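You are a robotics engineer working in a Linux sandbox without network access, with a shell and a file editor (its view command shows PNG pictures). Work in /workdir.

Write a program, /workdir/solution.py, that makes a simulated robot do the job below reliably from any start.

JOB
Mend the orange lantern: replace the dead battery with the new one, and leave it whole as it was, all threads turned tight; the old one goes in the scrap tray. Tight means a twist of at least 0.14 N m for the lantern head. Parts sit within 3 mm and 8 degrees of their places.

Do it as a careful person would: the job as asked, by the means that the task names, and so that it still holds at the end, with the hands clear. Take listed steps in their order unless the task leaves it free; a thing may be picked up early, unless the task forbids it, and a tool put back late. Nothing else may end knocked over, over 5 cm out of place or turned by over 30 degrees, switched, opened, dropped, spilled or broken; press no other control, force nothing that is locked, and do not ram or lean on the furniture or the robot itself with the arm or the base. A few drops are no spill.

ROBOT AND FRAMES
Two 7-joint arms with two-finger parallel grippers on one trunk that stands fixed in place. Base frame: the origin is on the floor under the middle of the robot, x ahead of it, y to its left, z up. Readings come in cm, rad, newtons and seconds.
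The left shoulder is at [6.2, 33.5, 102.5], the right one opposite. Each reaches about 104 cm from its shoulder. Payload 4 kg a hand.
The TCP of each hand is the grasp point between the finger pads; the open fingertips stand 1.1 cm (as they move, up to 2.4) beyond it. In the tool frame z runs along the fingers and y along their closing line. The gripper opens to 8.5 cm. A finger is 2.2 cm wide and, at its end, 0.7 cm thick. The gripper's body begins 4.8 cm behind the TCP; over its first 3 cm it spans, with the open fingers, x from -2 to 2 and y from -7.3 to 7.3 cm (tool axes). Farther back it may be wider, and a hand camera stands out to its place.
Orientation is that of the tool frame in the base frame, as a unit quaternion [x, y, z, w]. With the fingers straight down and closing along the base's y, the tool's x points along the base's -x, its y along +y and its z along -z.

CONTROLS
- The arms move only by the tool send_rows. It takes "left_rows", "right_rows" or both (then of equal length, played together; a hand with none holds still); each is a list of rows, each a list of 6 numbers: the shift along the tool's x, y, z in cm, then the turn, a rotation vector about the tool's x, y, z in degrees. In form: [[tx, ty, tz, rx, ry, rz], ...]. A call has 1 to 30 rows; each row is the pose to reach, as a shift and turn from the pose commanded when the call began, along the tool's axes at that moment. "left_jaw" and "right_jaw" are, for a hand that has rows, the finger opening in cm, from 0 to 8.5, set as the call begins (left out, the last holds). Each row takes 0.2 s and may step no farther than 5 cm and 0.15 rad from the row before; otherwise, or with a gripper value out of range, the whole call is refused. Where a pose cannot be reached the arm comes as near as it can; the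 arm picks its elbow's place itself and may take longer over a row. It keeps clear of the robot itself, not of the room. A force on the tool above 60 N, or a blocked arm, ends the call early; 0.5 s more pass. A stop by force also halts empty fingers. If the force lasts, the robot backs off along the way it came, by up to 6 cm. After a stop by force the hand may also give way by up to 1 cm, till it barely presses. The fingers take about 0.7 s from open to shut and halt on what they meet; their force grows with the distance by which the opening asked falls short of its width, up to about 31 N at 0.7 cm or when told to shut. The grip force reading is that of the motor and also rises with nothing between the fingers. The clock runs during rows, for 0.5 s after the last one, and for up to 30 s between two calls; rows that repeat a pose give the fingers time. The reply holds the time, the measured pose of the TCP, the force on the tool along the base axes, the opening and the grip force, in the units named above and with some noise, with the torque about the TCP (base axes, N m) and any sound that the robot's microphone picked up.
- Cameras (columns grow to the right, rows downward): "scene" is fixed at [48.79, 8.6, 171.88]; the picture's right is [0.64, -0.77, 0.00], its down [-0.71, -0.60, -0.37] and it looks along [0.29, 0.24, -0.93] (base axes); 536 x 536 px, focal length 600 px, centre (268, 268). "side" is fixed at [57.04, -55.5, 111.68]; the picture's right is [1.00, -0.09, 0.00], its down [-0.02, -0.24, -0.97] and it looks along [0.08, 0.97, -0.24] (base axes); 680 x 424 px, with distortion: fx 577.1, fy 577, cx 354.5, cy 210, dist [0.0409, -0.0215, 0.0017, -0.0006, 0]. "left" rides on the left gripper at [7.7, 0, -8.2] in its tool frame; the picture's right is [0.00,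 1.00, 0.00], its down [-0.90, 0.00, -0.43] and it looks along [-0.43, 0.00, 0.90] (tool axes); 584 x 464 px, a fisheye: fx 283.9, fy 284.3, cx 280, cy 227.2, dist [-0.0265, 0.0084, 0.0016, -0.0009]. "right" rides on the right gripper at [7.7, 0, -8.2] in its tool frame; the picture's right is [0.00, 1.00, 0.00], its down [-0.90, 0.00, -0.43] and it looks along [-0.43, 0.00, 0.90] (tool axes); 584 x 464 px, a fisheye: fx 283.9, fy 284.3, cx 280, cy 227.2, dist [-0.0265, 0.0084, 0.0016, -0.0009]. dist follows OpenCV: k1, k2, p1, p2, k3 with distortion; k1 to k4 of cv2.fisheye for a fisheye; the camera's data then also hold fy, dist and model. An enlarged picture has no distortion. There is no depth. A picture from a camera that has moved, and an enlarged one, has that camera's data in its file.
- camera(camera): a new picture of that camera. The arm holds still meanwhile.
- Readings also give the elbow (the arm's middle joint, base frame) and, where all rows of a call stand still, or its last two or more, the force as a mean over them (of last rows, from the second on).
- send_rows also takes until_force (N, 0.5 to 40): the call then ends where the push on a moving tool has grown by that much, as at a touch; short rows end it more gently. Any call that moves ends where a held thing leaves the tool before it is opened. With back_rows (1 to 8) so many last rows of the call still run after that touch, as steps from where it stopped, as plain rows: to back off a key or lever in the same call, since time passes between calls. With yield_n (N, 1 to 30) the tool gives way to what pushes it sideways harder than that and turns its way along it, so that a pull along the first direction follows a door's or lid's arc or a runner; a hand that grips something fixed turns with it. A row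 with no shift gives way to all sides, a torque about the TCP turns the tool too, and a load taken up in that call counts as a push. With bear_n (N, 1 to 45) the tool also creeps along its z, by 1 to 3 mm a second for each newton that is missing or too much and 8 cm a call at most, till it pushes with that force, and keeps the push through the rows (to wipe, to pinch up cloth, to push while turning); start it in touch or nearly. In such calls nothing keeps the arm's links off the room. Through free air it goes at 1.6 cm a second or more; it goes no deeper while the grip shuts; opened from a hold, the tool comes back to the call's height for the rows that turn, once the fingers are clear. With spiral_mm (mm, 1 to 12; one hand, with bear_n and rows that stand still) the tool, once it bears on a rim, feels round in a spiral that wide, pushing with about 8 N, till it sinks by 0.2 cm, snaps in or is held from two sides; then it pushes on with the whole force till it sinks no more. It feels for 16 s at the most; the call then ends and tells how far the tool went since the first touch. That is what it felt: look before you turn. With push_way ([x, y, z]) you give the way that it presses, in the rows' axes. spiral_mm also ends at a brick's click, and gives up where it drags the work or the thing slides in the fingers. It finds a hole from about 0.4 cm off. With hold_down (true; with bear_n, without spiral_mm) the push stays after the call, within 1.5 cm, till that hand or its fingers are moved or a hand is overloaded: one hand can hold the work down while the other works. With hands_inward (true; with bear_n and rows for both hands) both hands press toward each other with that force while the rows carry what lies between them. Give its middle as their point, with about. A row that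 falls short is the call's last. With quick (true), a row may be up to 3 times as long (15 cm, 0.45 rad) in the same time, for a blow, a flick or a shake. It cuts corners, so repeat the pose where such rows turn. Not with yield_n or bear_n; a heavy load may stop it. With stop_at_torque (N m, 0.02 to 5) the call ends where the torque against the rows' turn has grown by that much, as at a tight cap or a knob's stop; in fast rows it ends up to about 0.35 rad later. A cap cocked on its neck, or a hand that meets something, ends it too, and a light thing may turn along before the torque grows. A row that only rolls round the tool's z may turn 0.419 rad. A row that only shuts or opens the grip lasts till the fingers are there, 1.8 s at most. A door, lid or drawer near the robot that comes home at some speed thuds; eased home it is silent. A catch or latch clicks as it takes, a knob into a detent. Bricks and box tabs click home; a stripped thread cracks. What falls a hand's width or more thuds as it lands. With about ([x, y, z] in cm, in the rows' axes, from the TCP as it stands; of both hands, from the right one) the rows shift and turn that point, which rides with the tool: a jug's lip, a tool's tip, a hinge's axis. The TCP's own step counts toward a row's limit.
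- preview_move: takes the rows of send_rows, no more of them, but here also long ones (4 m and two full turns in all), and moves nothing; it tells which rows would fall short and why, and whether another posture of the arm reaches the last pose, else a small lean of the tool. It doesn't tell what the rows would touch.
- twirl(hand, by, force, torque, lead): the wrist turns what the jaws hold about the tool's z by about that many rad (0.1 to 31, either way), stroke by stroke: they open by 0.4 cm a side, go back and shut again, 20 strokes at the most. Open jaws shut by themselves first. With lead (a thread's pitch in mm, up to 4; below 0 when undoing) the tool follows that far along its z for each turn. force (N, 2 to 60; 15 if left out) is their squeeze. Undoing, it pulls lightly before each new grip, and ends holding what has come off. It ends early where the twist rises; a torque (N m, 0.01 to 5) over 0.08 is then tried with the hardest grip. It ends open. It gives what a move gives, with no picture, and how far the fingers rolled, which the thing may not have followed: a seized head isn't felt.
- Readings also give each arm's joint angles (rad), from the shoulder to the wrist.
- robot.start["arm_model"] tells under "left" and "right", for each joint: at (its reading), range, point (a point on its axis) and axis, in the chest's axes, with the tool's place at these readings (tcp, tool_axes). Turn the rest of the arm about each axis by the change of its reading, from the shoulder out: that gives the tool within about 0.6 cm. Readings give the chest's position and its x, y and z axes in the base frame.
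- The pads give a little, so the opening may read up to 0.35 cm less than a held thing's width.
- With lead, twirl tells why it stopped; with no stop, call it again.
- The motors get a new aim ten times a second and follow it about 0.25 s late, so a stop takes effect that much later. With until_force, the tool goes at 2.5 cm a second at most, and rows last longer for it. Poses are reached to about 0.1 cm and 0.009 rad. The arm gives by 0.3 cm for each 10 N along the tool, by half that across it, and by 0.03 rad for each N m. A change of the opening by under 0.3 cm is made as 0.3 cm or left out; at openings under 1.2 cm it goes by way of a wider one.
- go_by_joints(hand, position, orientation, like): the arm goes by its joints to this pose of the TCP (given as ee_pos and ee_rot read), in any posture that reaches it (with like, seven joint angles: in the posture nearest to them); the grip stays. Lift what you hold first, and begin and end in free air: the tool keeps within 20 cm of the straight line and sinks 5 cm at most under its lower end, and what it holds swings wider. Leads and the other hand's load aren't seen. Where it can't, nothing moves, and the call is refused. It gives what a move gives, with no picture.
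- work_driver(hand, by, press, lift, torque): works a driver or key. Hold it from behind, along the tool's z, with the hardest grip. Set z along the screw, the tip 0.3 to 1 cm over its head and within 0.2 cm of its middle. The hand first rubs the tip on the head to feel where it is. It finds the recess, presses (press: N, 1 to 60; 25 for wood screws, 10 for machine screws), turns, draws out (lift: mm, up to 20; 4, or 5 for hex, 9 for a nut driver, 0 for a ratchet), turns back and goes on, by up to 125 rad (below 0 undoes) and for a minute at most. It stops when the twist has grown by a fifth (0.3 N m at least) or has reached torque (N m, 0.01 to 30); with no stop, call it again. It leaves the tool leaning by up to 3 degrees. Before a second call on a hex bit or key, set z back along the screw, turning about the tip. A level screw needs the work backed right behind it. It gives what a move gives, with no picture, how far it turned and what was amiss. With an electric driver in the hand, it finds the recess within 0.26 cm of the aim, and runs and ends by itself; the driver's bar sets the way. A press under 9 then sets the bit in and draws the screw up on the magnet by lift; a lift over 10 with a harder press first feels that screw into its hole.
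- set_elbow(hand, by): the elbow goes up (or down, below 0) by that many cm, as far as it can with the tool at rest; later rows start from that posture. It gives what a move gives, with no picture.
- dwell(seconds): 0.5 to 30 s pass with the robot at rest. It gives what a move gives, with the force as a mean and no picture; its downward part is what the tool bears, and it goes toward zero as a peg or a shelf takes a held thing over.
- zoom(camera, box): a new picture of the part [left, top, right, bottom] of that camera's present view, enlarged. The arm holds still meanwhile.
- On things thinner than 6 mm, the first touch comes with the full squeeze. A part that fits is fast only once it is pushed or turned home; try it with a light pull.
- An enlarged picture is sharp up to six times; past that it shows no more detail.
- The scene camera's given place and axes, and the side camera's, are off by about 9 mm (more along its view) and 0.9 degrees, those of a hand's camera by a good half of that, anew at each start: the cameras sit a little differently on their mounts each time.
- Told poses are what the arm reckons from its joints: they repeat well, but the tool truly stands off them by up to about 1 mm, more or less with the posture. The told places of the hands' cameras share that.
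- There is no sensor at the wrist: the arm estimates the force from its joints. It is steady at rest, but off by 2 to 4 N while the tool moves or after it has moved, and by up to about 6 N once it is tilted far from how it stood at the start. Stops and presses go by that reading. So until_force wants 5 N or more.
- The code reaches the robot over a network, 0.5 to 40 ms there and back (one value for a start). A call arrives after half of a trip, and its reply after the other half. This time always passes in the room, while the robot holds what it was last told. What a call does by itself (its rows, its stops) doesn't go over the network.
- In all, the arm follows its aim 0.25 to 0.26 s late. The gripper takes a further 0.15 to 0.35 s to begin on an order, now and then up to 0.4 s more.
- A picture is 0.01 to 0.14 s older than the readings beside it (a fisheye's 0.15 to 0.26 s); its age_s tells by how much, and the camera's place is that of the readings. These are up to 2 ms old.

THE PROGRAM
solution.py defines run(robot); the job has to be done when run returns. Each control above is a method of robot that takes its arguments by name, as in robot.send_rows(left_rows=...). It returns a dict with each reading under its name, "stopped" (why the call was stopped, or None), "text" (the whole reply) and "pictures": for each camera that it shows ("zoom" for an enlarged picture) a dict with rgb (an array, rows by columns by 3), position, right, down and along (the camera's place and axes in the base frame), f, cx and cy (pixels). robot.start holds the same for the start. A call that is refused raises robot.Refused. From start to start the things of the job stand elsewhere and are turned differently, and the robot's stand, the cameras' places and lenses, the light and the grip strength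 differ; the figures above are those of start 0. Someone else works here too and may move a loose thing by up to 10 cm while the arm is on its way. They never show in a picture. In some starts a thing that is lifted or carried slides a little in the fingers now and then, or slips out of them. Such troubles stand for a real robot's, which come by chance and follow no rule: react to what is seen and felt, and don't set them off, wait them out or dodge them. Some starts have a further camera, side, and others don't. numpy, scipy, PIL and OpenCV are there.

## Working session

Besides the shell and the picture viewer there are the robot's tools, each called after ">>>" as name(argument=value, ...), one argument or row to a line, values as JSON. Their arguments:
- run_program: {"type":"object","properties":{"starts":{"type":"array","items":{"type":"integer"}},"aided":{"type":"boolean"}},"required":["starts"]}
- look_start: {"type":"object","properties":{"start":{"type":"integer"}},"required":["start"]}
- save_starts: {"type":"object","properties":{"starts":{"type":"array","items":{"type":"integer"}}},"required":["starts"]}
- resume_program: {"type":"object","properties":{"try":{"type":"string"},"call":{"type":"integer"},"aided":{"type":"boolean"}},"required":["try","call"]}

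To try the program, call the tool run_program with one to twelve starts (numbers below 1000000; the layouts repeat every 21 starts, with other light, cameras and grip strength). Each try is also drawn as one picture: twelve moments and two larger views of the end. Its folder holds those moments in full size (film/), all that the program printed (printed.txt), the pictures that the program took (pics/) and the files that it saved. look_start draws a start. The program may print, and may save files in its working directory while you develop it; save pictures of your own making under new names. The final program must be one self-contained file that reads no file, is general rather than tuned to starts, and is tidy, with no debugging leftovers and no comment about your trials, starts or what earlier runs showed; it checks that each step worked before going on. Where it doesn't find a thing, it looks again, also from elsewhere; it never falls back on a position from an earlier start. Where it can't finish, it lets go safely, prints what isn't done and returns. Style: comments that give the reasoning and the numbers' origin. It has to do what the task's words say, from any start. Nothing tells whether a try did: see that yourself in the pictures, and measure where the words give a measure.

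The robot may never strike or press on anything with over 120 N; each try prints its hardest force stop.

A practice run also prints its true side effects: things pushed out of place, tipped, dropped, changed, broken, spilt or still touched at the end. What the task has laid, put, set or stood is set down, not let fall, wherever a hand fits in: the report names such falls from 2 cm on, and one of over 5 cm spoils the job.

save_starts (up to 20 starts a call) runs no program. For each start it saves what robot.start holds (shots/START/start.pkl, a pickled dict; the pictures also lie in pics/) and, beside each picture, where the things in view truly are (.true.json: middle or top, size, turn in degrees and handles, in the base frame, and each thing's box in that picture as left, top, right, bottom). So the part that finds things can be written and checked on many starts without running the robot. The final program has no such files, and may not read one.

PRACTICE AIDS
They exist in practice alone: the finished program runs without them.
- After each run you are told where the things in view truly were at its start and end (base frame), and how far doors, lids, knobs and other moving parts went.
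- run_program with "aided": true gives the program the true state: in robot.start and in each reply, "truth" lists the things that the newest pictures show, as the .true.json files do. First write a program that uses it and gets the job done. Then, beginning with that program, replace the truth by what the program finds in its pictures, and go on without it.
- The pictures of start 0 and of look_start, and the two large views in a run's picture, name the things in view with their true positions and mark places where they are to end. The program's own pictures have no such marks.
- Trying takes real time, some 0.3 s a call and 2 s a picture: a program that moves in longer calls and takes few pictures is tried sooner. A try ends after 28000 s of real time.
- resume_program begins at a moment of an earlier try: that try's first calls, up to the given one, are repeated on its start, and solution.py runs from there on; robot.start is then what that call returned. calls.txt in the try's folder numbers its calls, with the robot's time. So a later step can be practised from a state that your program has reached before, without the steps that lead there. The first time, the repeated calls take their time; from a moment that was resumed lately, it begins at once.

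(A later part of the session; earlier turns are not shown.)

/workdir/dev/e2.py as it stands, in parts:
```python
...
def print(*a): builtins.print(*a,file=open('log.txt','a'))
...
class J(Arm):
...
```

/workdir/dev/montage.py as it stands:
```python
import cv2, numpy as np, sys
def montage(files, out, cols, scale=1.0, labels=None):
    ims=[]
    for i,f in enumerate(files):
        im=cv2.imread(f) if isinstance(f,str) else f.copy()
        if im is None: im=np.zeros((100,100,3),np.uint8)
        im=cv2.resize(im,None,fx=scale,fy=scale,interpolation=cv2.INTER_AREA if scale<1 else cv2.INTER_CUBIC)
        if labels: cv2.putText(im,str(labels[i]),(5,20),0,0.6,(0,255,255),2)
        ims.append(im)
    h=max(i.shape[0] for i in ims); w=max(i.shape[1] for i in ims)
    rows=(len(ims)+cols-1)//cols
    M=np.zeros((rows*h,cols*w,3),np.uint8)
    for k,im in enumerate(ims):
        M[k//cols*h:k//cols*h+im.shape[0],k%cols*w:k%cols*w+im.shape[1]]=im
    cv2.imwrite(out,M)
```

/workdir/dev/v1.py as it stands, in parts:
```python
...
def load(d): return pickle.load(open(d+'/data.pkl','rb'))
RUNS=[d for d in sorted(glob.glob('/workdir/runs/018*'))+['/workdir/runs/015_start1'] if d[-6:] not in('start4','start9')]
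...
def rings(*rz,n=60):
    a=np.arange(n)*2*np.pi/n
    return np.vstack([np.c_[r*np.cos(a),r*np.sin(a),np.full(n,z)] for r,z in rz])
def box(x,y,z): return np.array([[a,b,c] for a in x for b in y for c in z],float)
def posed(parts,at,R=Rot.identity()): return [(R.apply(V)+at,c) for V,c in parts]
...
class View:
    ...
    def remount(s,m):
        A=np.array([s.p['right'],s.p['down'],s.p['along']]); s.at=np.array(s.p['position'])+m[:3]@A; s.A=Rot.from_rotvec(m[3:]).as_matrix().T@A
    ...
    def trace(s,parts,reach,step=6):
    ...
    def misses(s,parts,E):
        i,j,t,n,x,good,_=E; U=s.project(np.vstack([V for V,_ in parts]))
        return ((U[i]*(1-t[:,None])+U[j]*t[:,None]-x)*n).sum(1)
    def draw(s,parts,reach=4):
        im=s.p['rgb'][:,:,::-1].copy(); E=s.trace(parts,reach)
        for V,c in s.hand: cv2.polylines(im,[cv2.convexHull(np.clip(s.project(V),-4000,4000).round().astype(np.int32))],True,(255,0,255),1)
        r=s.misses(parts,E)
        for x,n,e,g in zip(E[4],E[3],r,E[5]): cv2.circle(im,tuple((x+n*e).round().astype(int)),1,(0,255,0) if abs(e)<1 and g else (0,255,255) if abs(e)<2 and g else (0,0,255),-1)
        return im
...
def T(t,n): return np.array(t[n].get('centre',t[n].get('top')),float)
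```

View /workdir/dev/m1.png

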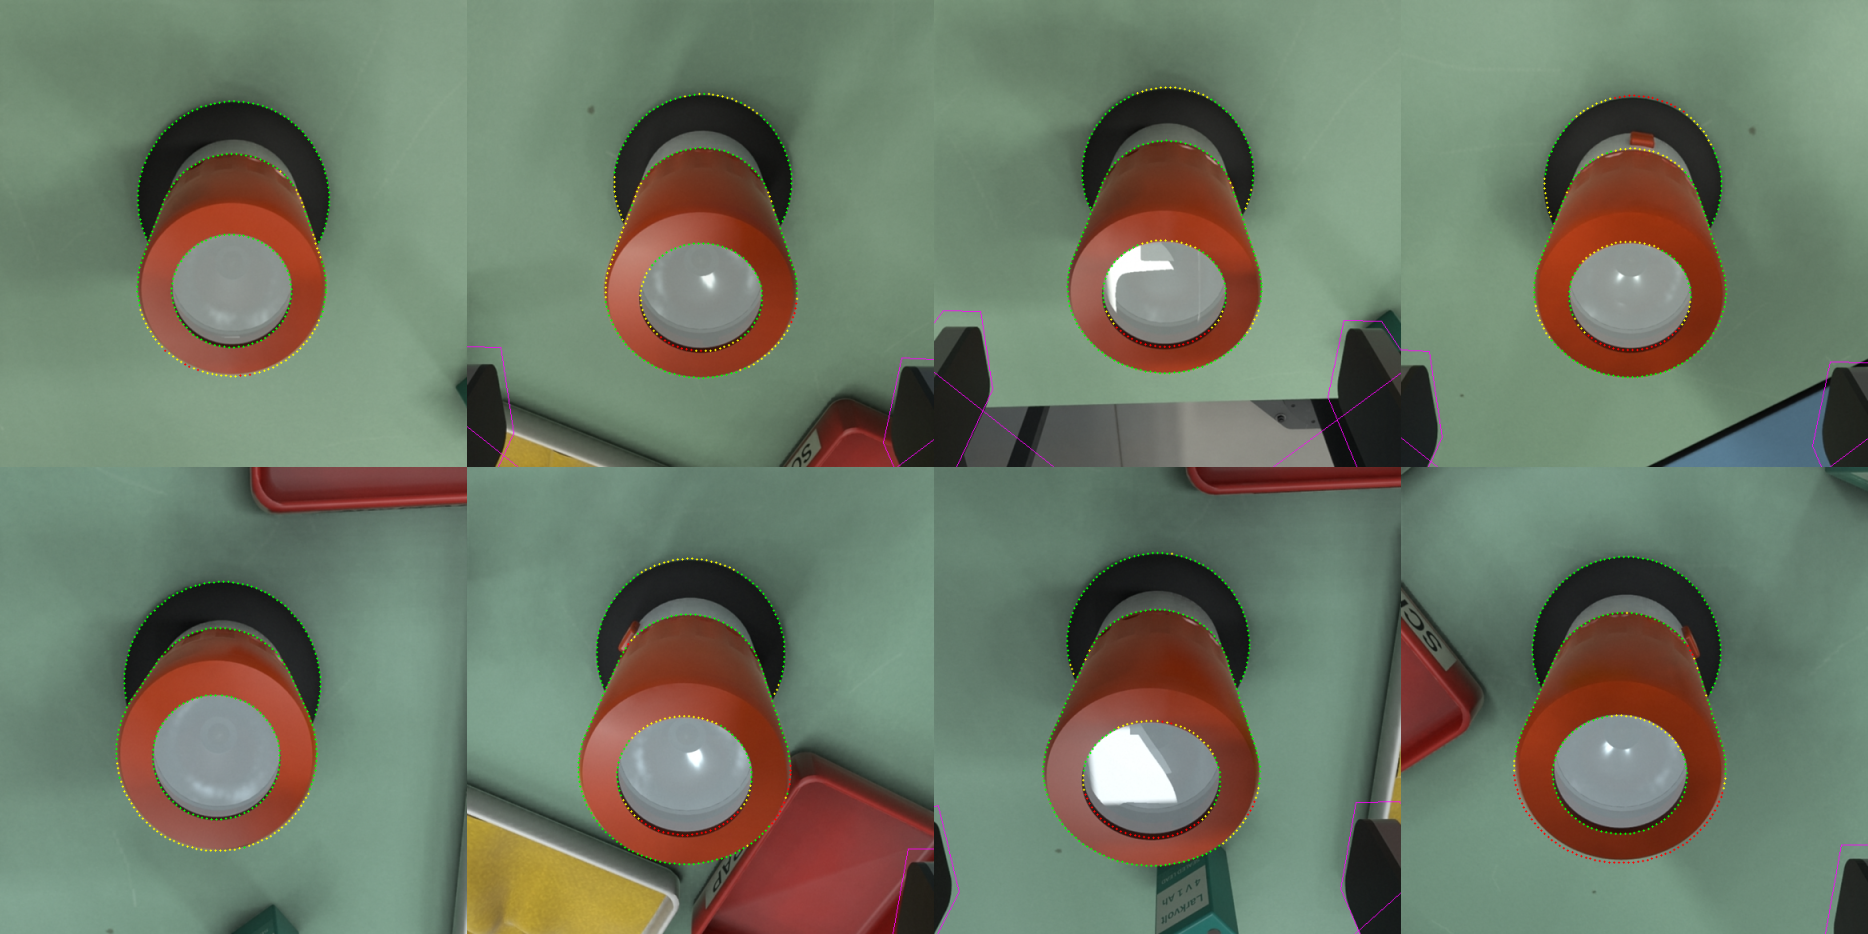

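```bash
cd /workdir/dev; cat >> v1.py <<'E'
def fit(views,model,x0,spread,reaches=(12,6,3)):
    x0=np.array(x0,float); spread=np.array(spread,float); z=np.zeros(len(x0))
    for reach in reaches:
        E=[v.trace(model(x0+z*spread,v),reach) for v in views]; g=np.concatenate([e[5] for e in E])
        f=lambda z: np.concatenate([v.misses(model(x0+z*spread,v),e) for v,e in zip(views,E)])
        r=f(z); J=np.stack([(f(z+d)-r)/.01 for d in np.eye(len(z))*.01],1); dz=z*0
        for _ in range(6):
            w=g/(1+((r+J@dz)/(reach/4))**2)/4
            dz=-np.linalg.solve(J.T@(J*w[:,None])+np.eye(len(z)),J.T@(w*r)+z)
        z=z+dz
    r=f(z); return x0+z*spread,np.mean(g&(abs(r)<1.5)),np.median(abs(r[g]))
FOOT=(rings((4.19,0),(4.19,.85)),'dark')
def head(z): return [(rings((2.85,z),(2.85,z+6.97),(2.72,z+7.25)),'orange'),(rings((1.8,z+7.25)),'hole')]
LANTERN=[FOOT,(rings((2.75,.8),(2.75,5)),None)]+head(4.85)
def calib(D):
    V=[View(p,r=r) for tag,p,r,t in D[1:5]]; L=T(D[1][3],'lantern head')
    def model(x,v): k=V.index(v); v.remount(x[2:8]); return posed(LANTERN,np.r_[x[:2],74]+x[8+3*k:11+3*k])
    x,s,m=fit(V,model,np.r_[L[:2],np.zeros(18)],[1,1,.3,.3,.7,.007,.007,.007]+[.02]*12,(40,20,10,5,3))
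    return x,s,m,L
def Rz(a): return Rot.from_euler('z',a,degrees=True)
E
cat > t2.py <<'E'
from v1 import *
M={}
for R in RUNS:
    D=load(R); x,s,m,L=calib(D); M[R]=x[2:8]
    print(R[-7:],x[:2]-L[:2],x[2:5],np.degrees(x[5:8]),round(s,2),round(m,2),abs(x[8:]).max().round(3))
pickle.dump(M,open('mounts.pkl','wb'))
def body(d): return [FOOT,(rings((d[0],.85),(d[0],d[1]),(d[2],5.8)),'white'),(rings((d[2],5.8)),'any')]
def test(tag,name,mod,d0,yaw=False,z=74):
    ims=[]; out=[]
    for R in RUNS:
        _,p,r,t=[e for e in load(R) if e[0]==tag][0]; v=View(p,M[R],r); c=T(t,name); y=t[name]['yaw']
        model=lambda x,v: posed(mod(x[3:]),np.r_[x[:2],z],Rz(x[2]))
        x,s,m=fit([v],model,np.r_[c[:2],y,d0],[1,1,5 if yaw else 1e-3]+[.1]*len(d0),(10,5,3,3))
        print(tag,R[-7:],x[:2]-c[:2],round(x[2]-y,1),round(s,2),round(m,2),x[3:]); ims.append(v.draw(model(x,v))); out.append(x[3:])
    print(np.median(out,0)); return ims[:11:3]
ims=test('pocket','lantern body',lambda d: body(d)+[(box((d[3],-d[3]),(d[4],-d[4]),(5.8,)),'dark')],[2.75,4.8,2.45,1.8,1.15],True)
ims+=test('new','new battery',lambda d:[(box((d[0],-d[0]),(d[1],-d[1]),(0,d[2])),'any')],[1.75,1.1,6.1],True)
ims+=test('stack_table','contact cap',lambda d:[(rings((d[0],0),(d[0],2.3)),'any'),(rings((d[1],2.3),(d[1],d[2])),'dark'),(rings((d[3],d[2]),(d[3],d[4])),'any')],[2.4,2.35,5.0,2.05,5.8])
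montage(ims,'/workdir/dev/m1.png',4,.8)
E
time python t2.py
```

```text
start10 [ 0.038 -0.046] [ 0.125  0.381 -0.654] [ 0.129 -0.084 -0.106] 1.0 0.2 0.031
start11 [-0.072  0.03 ] [0.448 0.177 0.903] [0.418 0.053 0.068] 0.98 0.18 0.05
start13 [ 0.042 -0.037] [ 0.095 -0.082 -0.461] [-0.49   0.477  0.156] 1.0 0.17 0.02
start14 [-0.076  0.056] [ 0.17   0.25  -0.761] [-0.221 -0.477 -0.246] 0.99 0.19 0.011
start15 [0.004 0.074] [-0.151 -0.206  0.261] [ 0.137 -0.011 -0.055] 0.99 0.17 0.014
_start2 [ 0.142 -0.051] [0.212 0.155 0.972] [-0.435 -0.272 -0.124] 1.0 0.3 0.036
_start3 [-0.005  0.091] [0.575 0.261 0.563] [-0.316  0.322 -0.03 ] 1.0 0.19 0.02
_start5 [-0.073 -0.018] [-0.161 -0.039  0.792] [0.508 0.359 0.164] 1.0 0.18 0.02
_start7 [-0.007  0.023] [ 0.044  0.56  -0.006] [-0.456 -0.183 -0.137] 0.99 0.15 0.021
_start8 [0.004 0.068] [ 0.264 -0.672 -0.819] [-0.433 -0.167 -0.151] 0.99 0.19 0.014
_start1 [ 0.1   -0.041] [ 0.171  0.059 -0.338] [ 0.264 -0.035 -0.065] 1.0 0.19 0.017
pocket start10 [ 0.035 -0.055] -0.2 0.95 0.2 [2.796 4.758 2.349 1.805 1.155]
pocket start11 [-0.073 -0.013] 0.2 0.91 0.26 [2.801 4.752 2.354 1.809 1.157]
pocket start13 [ 0.042 -0.038] 0.6 0.93 0.22 [2.796 4.757 2.35  1.805 1.157]
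pocket start14 [-0.108  0.029] 0.3 0.92 0.24 [2.791 4.768 2.352 1.811 1.157]
pocket start15 [0.049 0.137] 0.0 0.92 0.34 [2.818 4.748 2.365 1.814 1.159]
pocket _start2 [ 0.153 -0.083] -0.7 0.91 0.35 [2.8   4.751 2.35  1.807 1.158]
pocket _start3 [-0.041  0.075] -0.1 0.92 0.35 [2.806 4.75  2.355 1.812 1.16 ]
pocket _start5 [-0.068 -0.045] 0.8 0.93 0.24 [2.804 4.746 2.353 1.809 1.156]
pocket _start7 [-0.067 -0.035] 0.1 0.93 0.25 [2.793 4.761 2.352 1.812 1.158]
pocket _start8 [-0.057 -0.001] 0.2 0.91 0.21 [2.797 4.752 2.35  1.806 1.156]
pocket _start1 [-0.009 -0.03 ] -0.5 0.93 0.22 [2.797 4.762 2.354 1.809 1.157]
[2.797 4.752 2.352 1.809 1.157]
new start10 [ 0.071 -0.102] 0.1 0.8 0.19 [1.729 1.094 6.129]
new start11 [ 0.026 -0.027] 0.2 0.84 0.12 [1.719 1.086 6.135]
new start13 [ 0.074 -0.01 ] 0.4 0.84 0.15 [1.72  1.091 6.143]
new start14 [-0.064  0.082] 0.7 0.78 0.25 [1.753 1.09  6.156]
new start15 [0.013 0.04 ] -0.2 0.73 0.21 [1.728 1.09  6.154]
new _start2 [0.136 0.051] 0.0 0.87 0.16 [1.745 1.095 6.085]
new _start3 [-0.043  0.067] -0.1 0.87 0.22 [1.715 1.084 6.168]
new _start5 [-0.06   0.029] 0.1 0.92 0.14 [1.734 1.088 6.099]
new _start7 [-0.005 -0.004] 0.9 0.8 0.13 [1.71  1.045 6.07 ]
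new _start8 [-0.05  0.02] -0.1 0.8 0.18 [1.749 1.089 6.17 ]
new _start1 [ 0.096 -0.089] 0.1 0.84 0.22 [1.741 1.089 6.159]
[1.729 1.089 6.143]
stack_table start10 [ 0.051 -0.122] -0.0 0.71 0.47 [2.382 2.347 4.879 2.058 5.849]
stack_table start11 [-0.051  0.086] 0.0 0.73 0.69 [2.332 2.376 4.996 2.038 5.932]
stack_table start13 [ 0.028 -0.037] -0.0 0.69 0.44 [2.376 2.359 4.834 2.054 5.915]
stack_table start14 [-0.08   0.019] 0.0 0.8 0.43 [2.367 2.387 4.956 2.033 5.948]
stack_table start15 [-0.034 -0.017] -0.0 0.56 0.83 [2.354 2.402 5.094 1.972 5.889]
stack_table _start2 [ 0.125 -0.073] 0.0 0.43 1.12 [2.358 2.249 5.038 2.024 5.862]
stack_table _start3 [-0.087 -0.08 ] 0.0 0.81 0.45 [2.317 2.375 4.99  2.022 6.019]
stack_table _start5 [-0.069 -0.025] 0.0 0.67 0.35 [2.399 2.342 4.965 2.066 5.762]
stack_table _start7 [-0.036  0.066] -0.0 0.78 0.47 [2.362 2.374 4.973 2.035 5.952]
stack_table _start8 [-0.023  0.092] -0.0 0.71 0.48 [2.359 2.35  4.889 2.068 5.782]
stack_table _start1 [ 0.101 -0.066] 0.0 0.65 0.52 [2.376 2.346 4.92  2.025 5.829]
[2.362 2.359 4.965 2.035 5.889]
real	0m2.513s
user	0m2.296s
sys	0m0.418s
```

View /workdir/dev/m1.png

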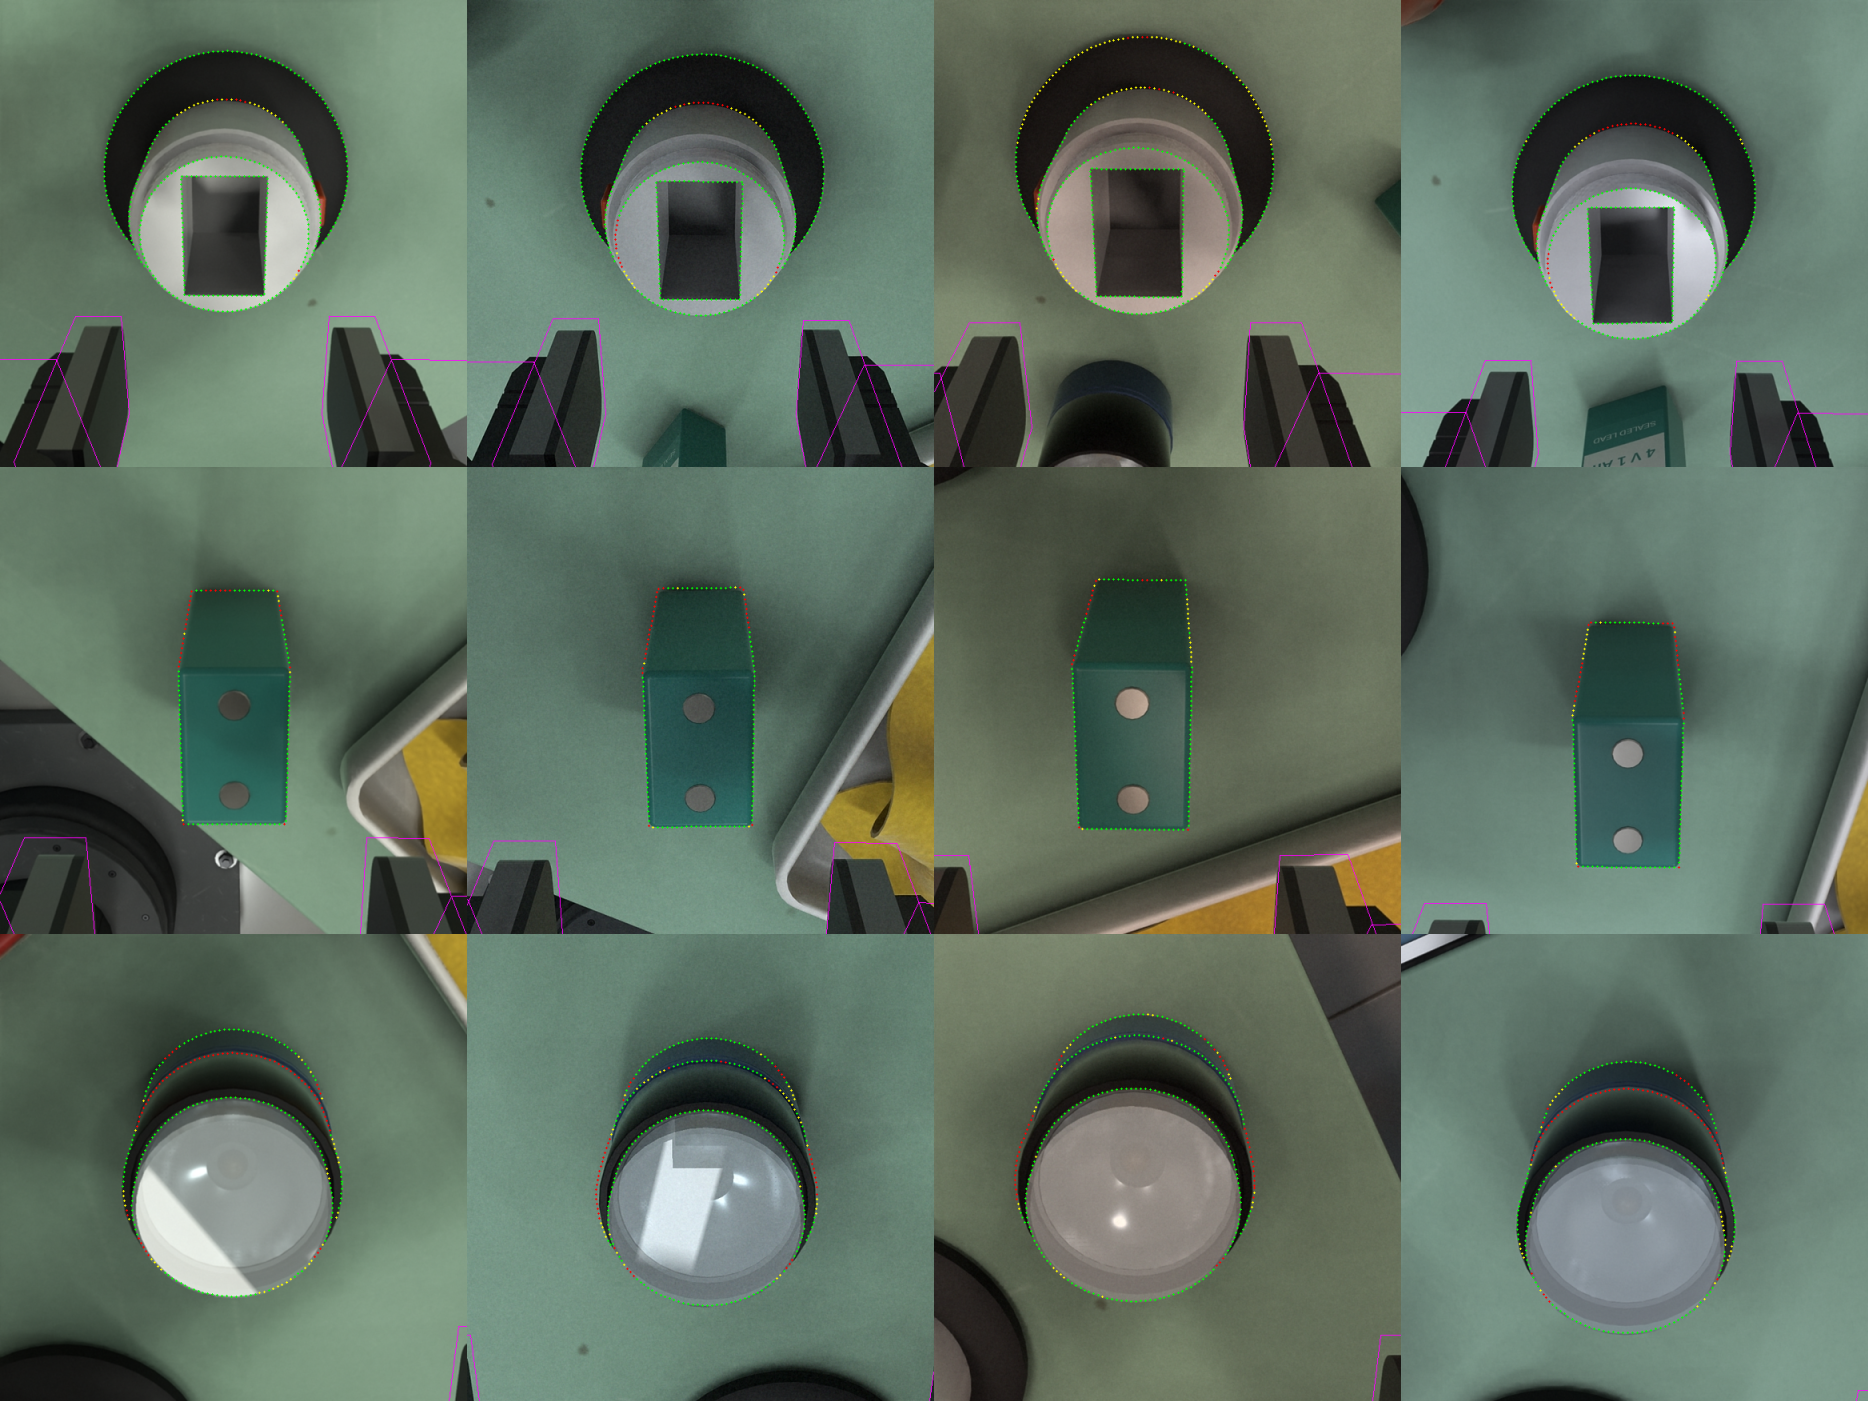

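```bash
cd /workdir/dev; cat > t3.py <<'E'
from v1 import *
M=pickle.load(open('mounts.pkl','rb')); DD={R:load(R) for R in RUNS}
def test(tag,name,mod,d0,yaw=False,z=74):
    ims=[]; out=[]; ss=[]
    for R in RUNS:
        _,p,r,t=[e for e in DD[R] if e[0]==tag][0]; v=View(p,M[R],r); c=T(t,name); y=t[name]['yaw']
        model=lambda x,v: posed(mod(x[3:]),np.r_[x[:2],z],Rz(x[2]))
        x,s,m=fit([v],model,np.r_[c[:2],y,d0],[1,1,5 if yaw else 1e-3]+[.1]*len(d0),(10,5,3,3))
        ims.append(v.draw(model(x,v))); out.append(x[3:]); ss.append(s)
    print(tag,np.median(out,0),np.std(out,0),np.round(ss,2)); return ims[:11:3]
def body(d): return [(rings((4.19,0),(4.19,d[0])),'dark'),(rings((2.8,d[1]),(2.8,4.75),(2.35,5.8)),'white'),(rings((2.35,5.8)),'any')]
def bat(d,z,c): return [(box((d[0],-d[0]),(d[1],-d[1]),(z,d[2])),c)]+[(rings((d[3],d[2]+.03),n=24)+[s*d[4],0,0],'any') for s in(1,-1)]
test('pocket','lantern body',lambda d: body(d)+[(box((1.81,-1.81),(1.157,-1.157),(5.8,)),'dark')],[.85,.85],True)
ims=test('dead','lantern body',lambda d: body([.85,1])+bat(d,5.8,'dark'),[1.75,1.1,7.35,.4,.9],True)
test('new','new battery',lambda d:bat(d,0,'any'),[1.75,1.1,6.15,.3,.9],True)
def stack(d): return [(rings((d[0],0),(d[0],d[5])),'any'),(rings((d[1],d[5]),(d[1],d[2])),'any'),(rings((d[3],d[6]),(d[3],d[4])),'any')]
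ims+=test('stack','lantern body',lambda d: body([.85,1])[:2]+posed(stack(d),[0,0,5.8]),[2.4,2.35,5.0,2.05,5.9,2.2,5])
ims+=test('head_table','lantern head',lambda d: [(rings((d[0],0),(d[0],6.97),(d[1],7.25)),'orange'),(rings((d[2],7.25)),'hole')],[2.85,2.72,1.8])
montage(ims,'/workdir/dev/m1.png',4,.8)
B=[1.73,1.09,6.15,.32,.9]
S=[2.4,2.35,5.0,2.05,5.9,2.2,5]
ims=[]
for tag,name,parts,h in (('head_held','lantern head',head(0),3.625),('head_over','lantern head',head(0),3.625),('stack_held','contact cap',stack(S),1.15),('stack_over','contact cap',stack(S),1.15),('new_grip','new battery',bat(B,0,'any'),3.1),('new_over','new battery',bat(B,0,'any'),3.1)):
    res=[]
    for R in RUNS:
        _,p,r,t=[e for e in DD[R] if e[0]==tag][0]; v=View(p,M[R],r); c=T(t,name)-[0,0,h]; o=v.R.inv().apply(c-v.tcp)
        D0=Rot.from_quat([0,1,0,0]); piv=np.array([0,0,1.5])
        model=lambda x,v: posed(parts,v.tcp+v.R.apply(piv+Rot.from_euler('y',x[3],degrees=True).apply(x[:3]-piv)),v.R*Rot.from_euler('yz',x[3:],degrees=True)*D0)
        x,s,m=fit([v],model,np.r_[0,0,o[2],0,0],[.5,.1,.5,5,1],(20,10,5,3)); res.append(np.r_[x[:2],x[2]-o[2],x[3:],s])
        if R in RUNS[:4:3]: ims.append(v.draw(model(x,v)))
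    print(tag,np.mean(res,0),np.std(res,0))
montage(ims,'/workdir/dev/m2.png',4,.8)
E
time python t3.py
```

```text
pocket [0.844 1.032] [0.016 0.018] [0.99 0.96 0.99 0.97 0.96 0.96 0.95 0.98 0.98 0.97 0.99]
dead [1.808 1.089 7.406 0.447 1.002] [0.036 0.006 0.054 0.004 0.03 ] [0.92 0.72 0.92 0.89 0.88 0.87 0.89 0.86 0.89 0.88 0.88]
new [1.691 1.082 6.276 0.296 0.995] [0.016 0.014 0.043 0.014 0.008] [0.82 0.9  0.91 0.8  0.76 0.86 0.91 0.95 0.69 0.85 0.82]
stack [2.376 2.358 5.008 2.088 5.858 2.19  4.944] [0.027 0.031 0.036 0.032 0.093 0.081 0.095] [0.81 0.84 0.83 0.94 0.75 0.83 0.61 0.73 0.8  0.95 0.85]
head_table [2.856 2.71  1.796] [0.008 0.007 0.005] [0.98 0.97 0.97 0.98 0.97 0.96 0.97 0.97 0.99 0.97 0.98]
head_held [-0.184 -0.02  -0.004  0.268 -0.013  0.993] [0.065 0.031 0.051 0.283 0.042 0.012]
head_over [-0.004  0.001  0.006 -0.039  0.013  0.987] [0.077 0.031 0.042 0.417 0.122 0.018]
stack_held [ 0.165  0.    -0.363 -2.404  0.06   0.807] [0.1   0.04  0.291 1.798 0.078 0.089]
stack_over [ 0.149 -0.006 -0.352 -2.456 -0.041  0.814] [0.144 0.034 0.363 2.11  0.206 0.108]
new_grip [ 0.016 -0.009 -0.013 -0.484 -0.083  0.681] [0.062 0.041 0.05  0.344 0.306 0.058]
new_over [-0.026  0.011  0.119  0.883 -0.157  0.659] [0.111 0.046 0.152 1.621 0.401 0.091]
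real	0m2.656s
user	0m2.531s
sys	0m0.282s
```

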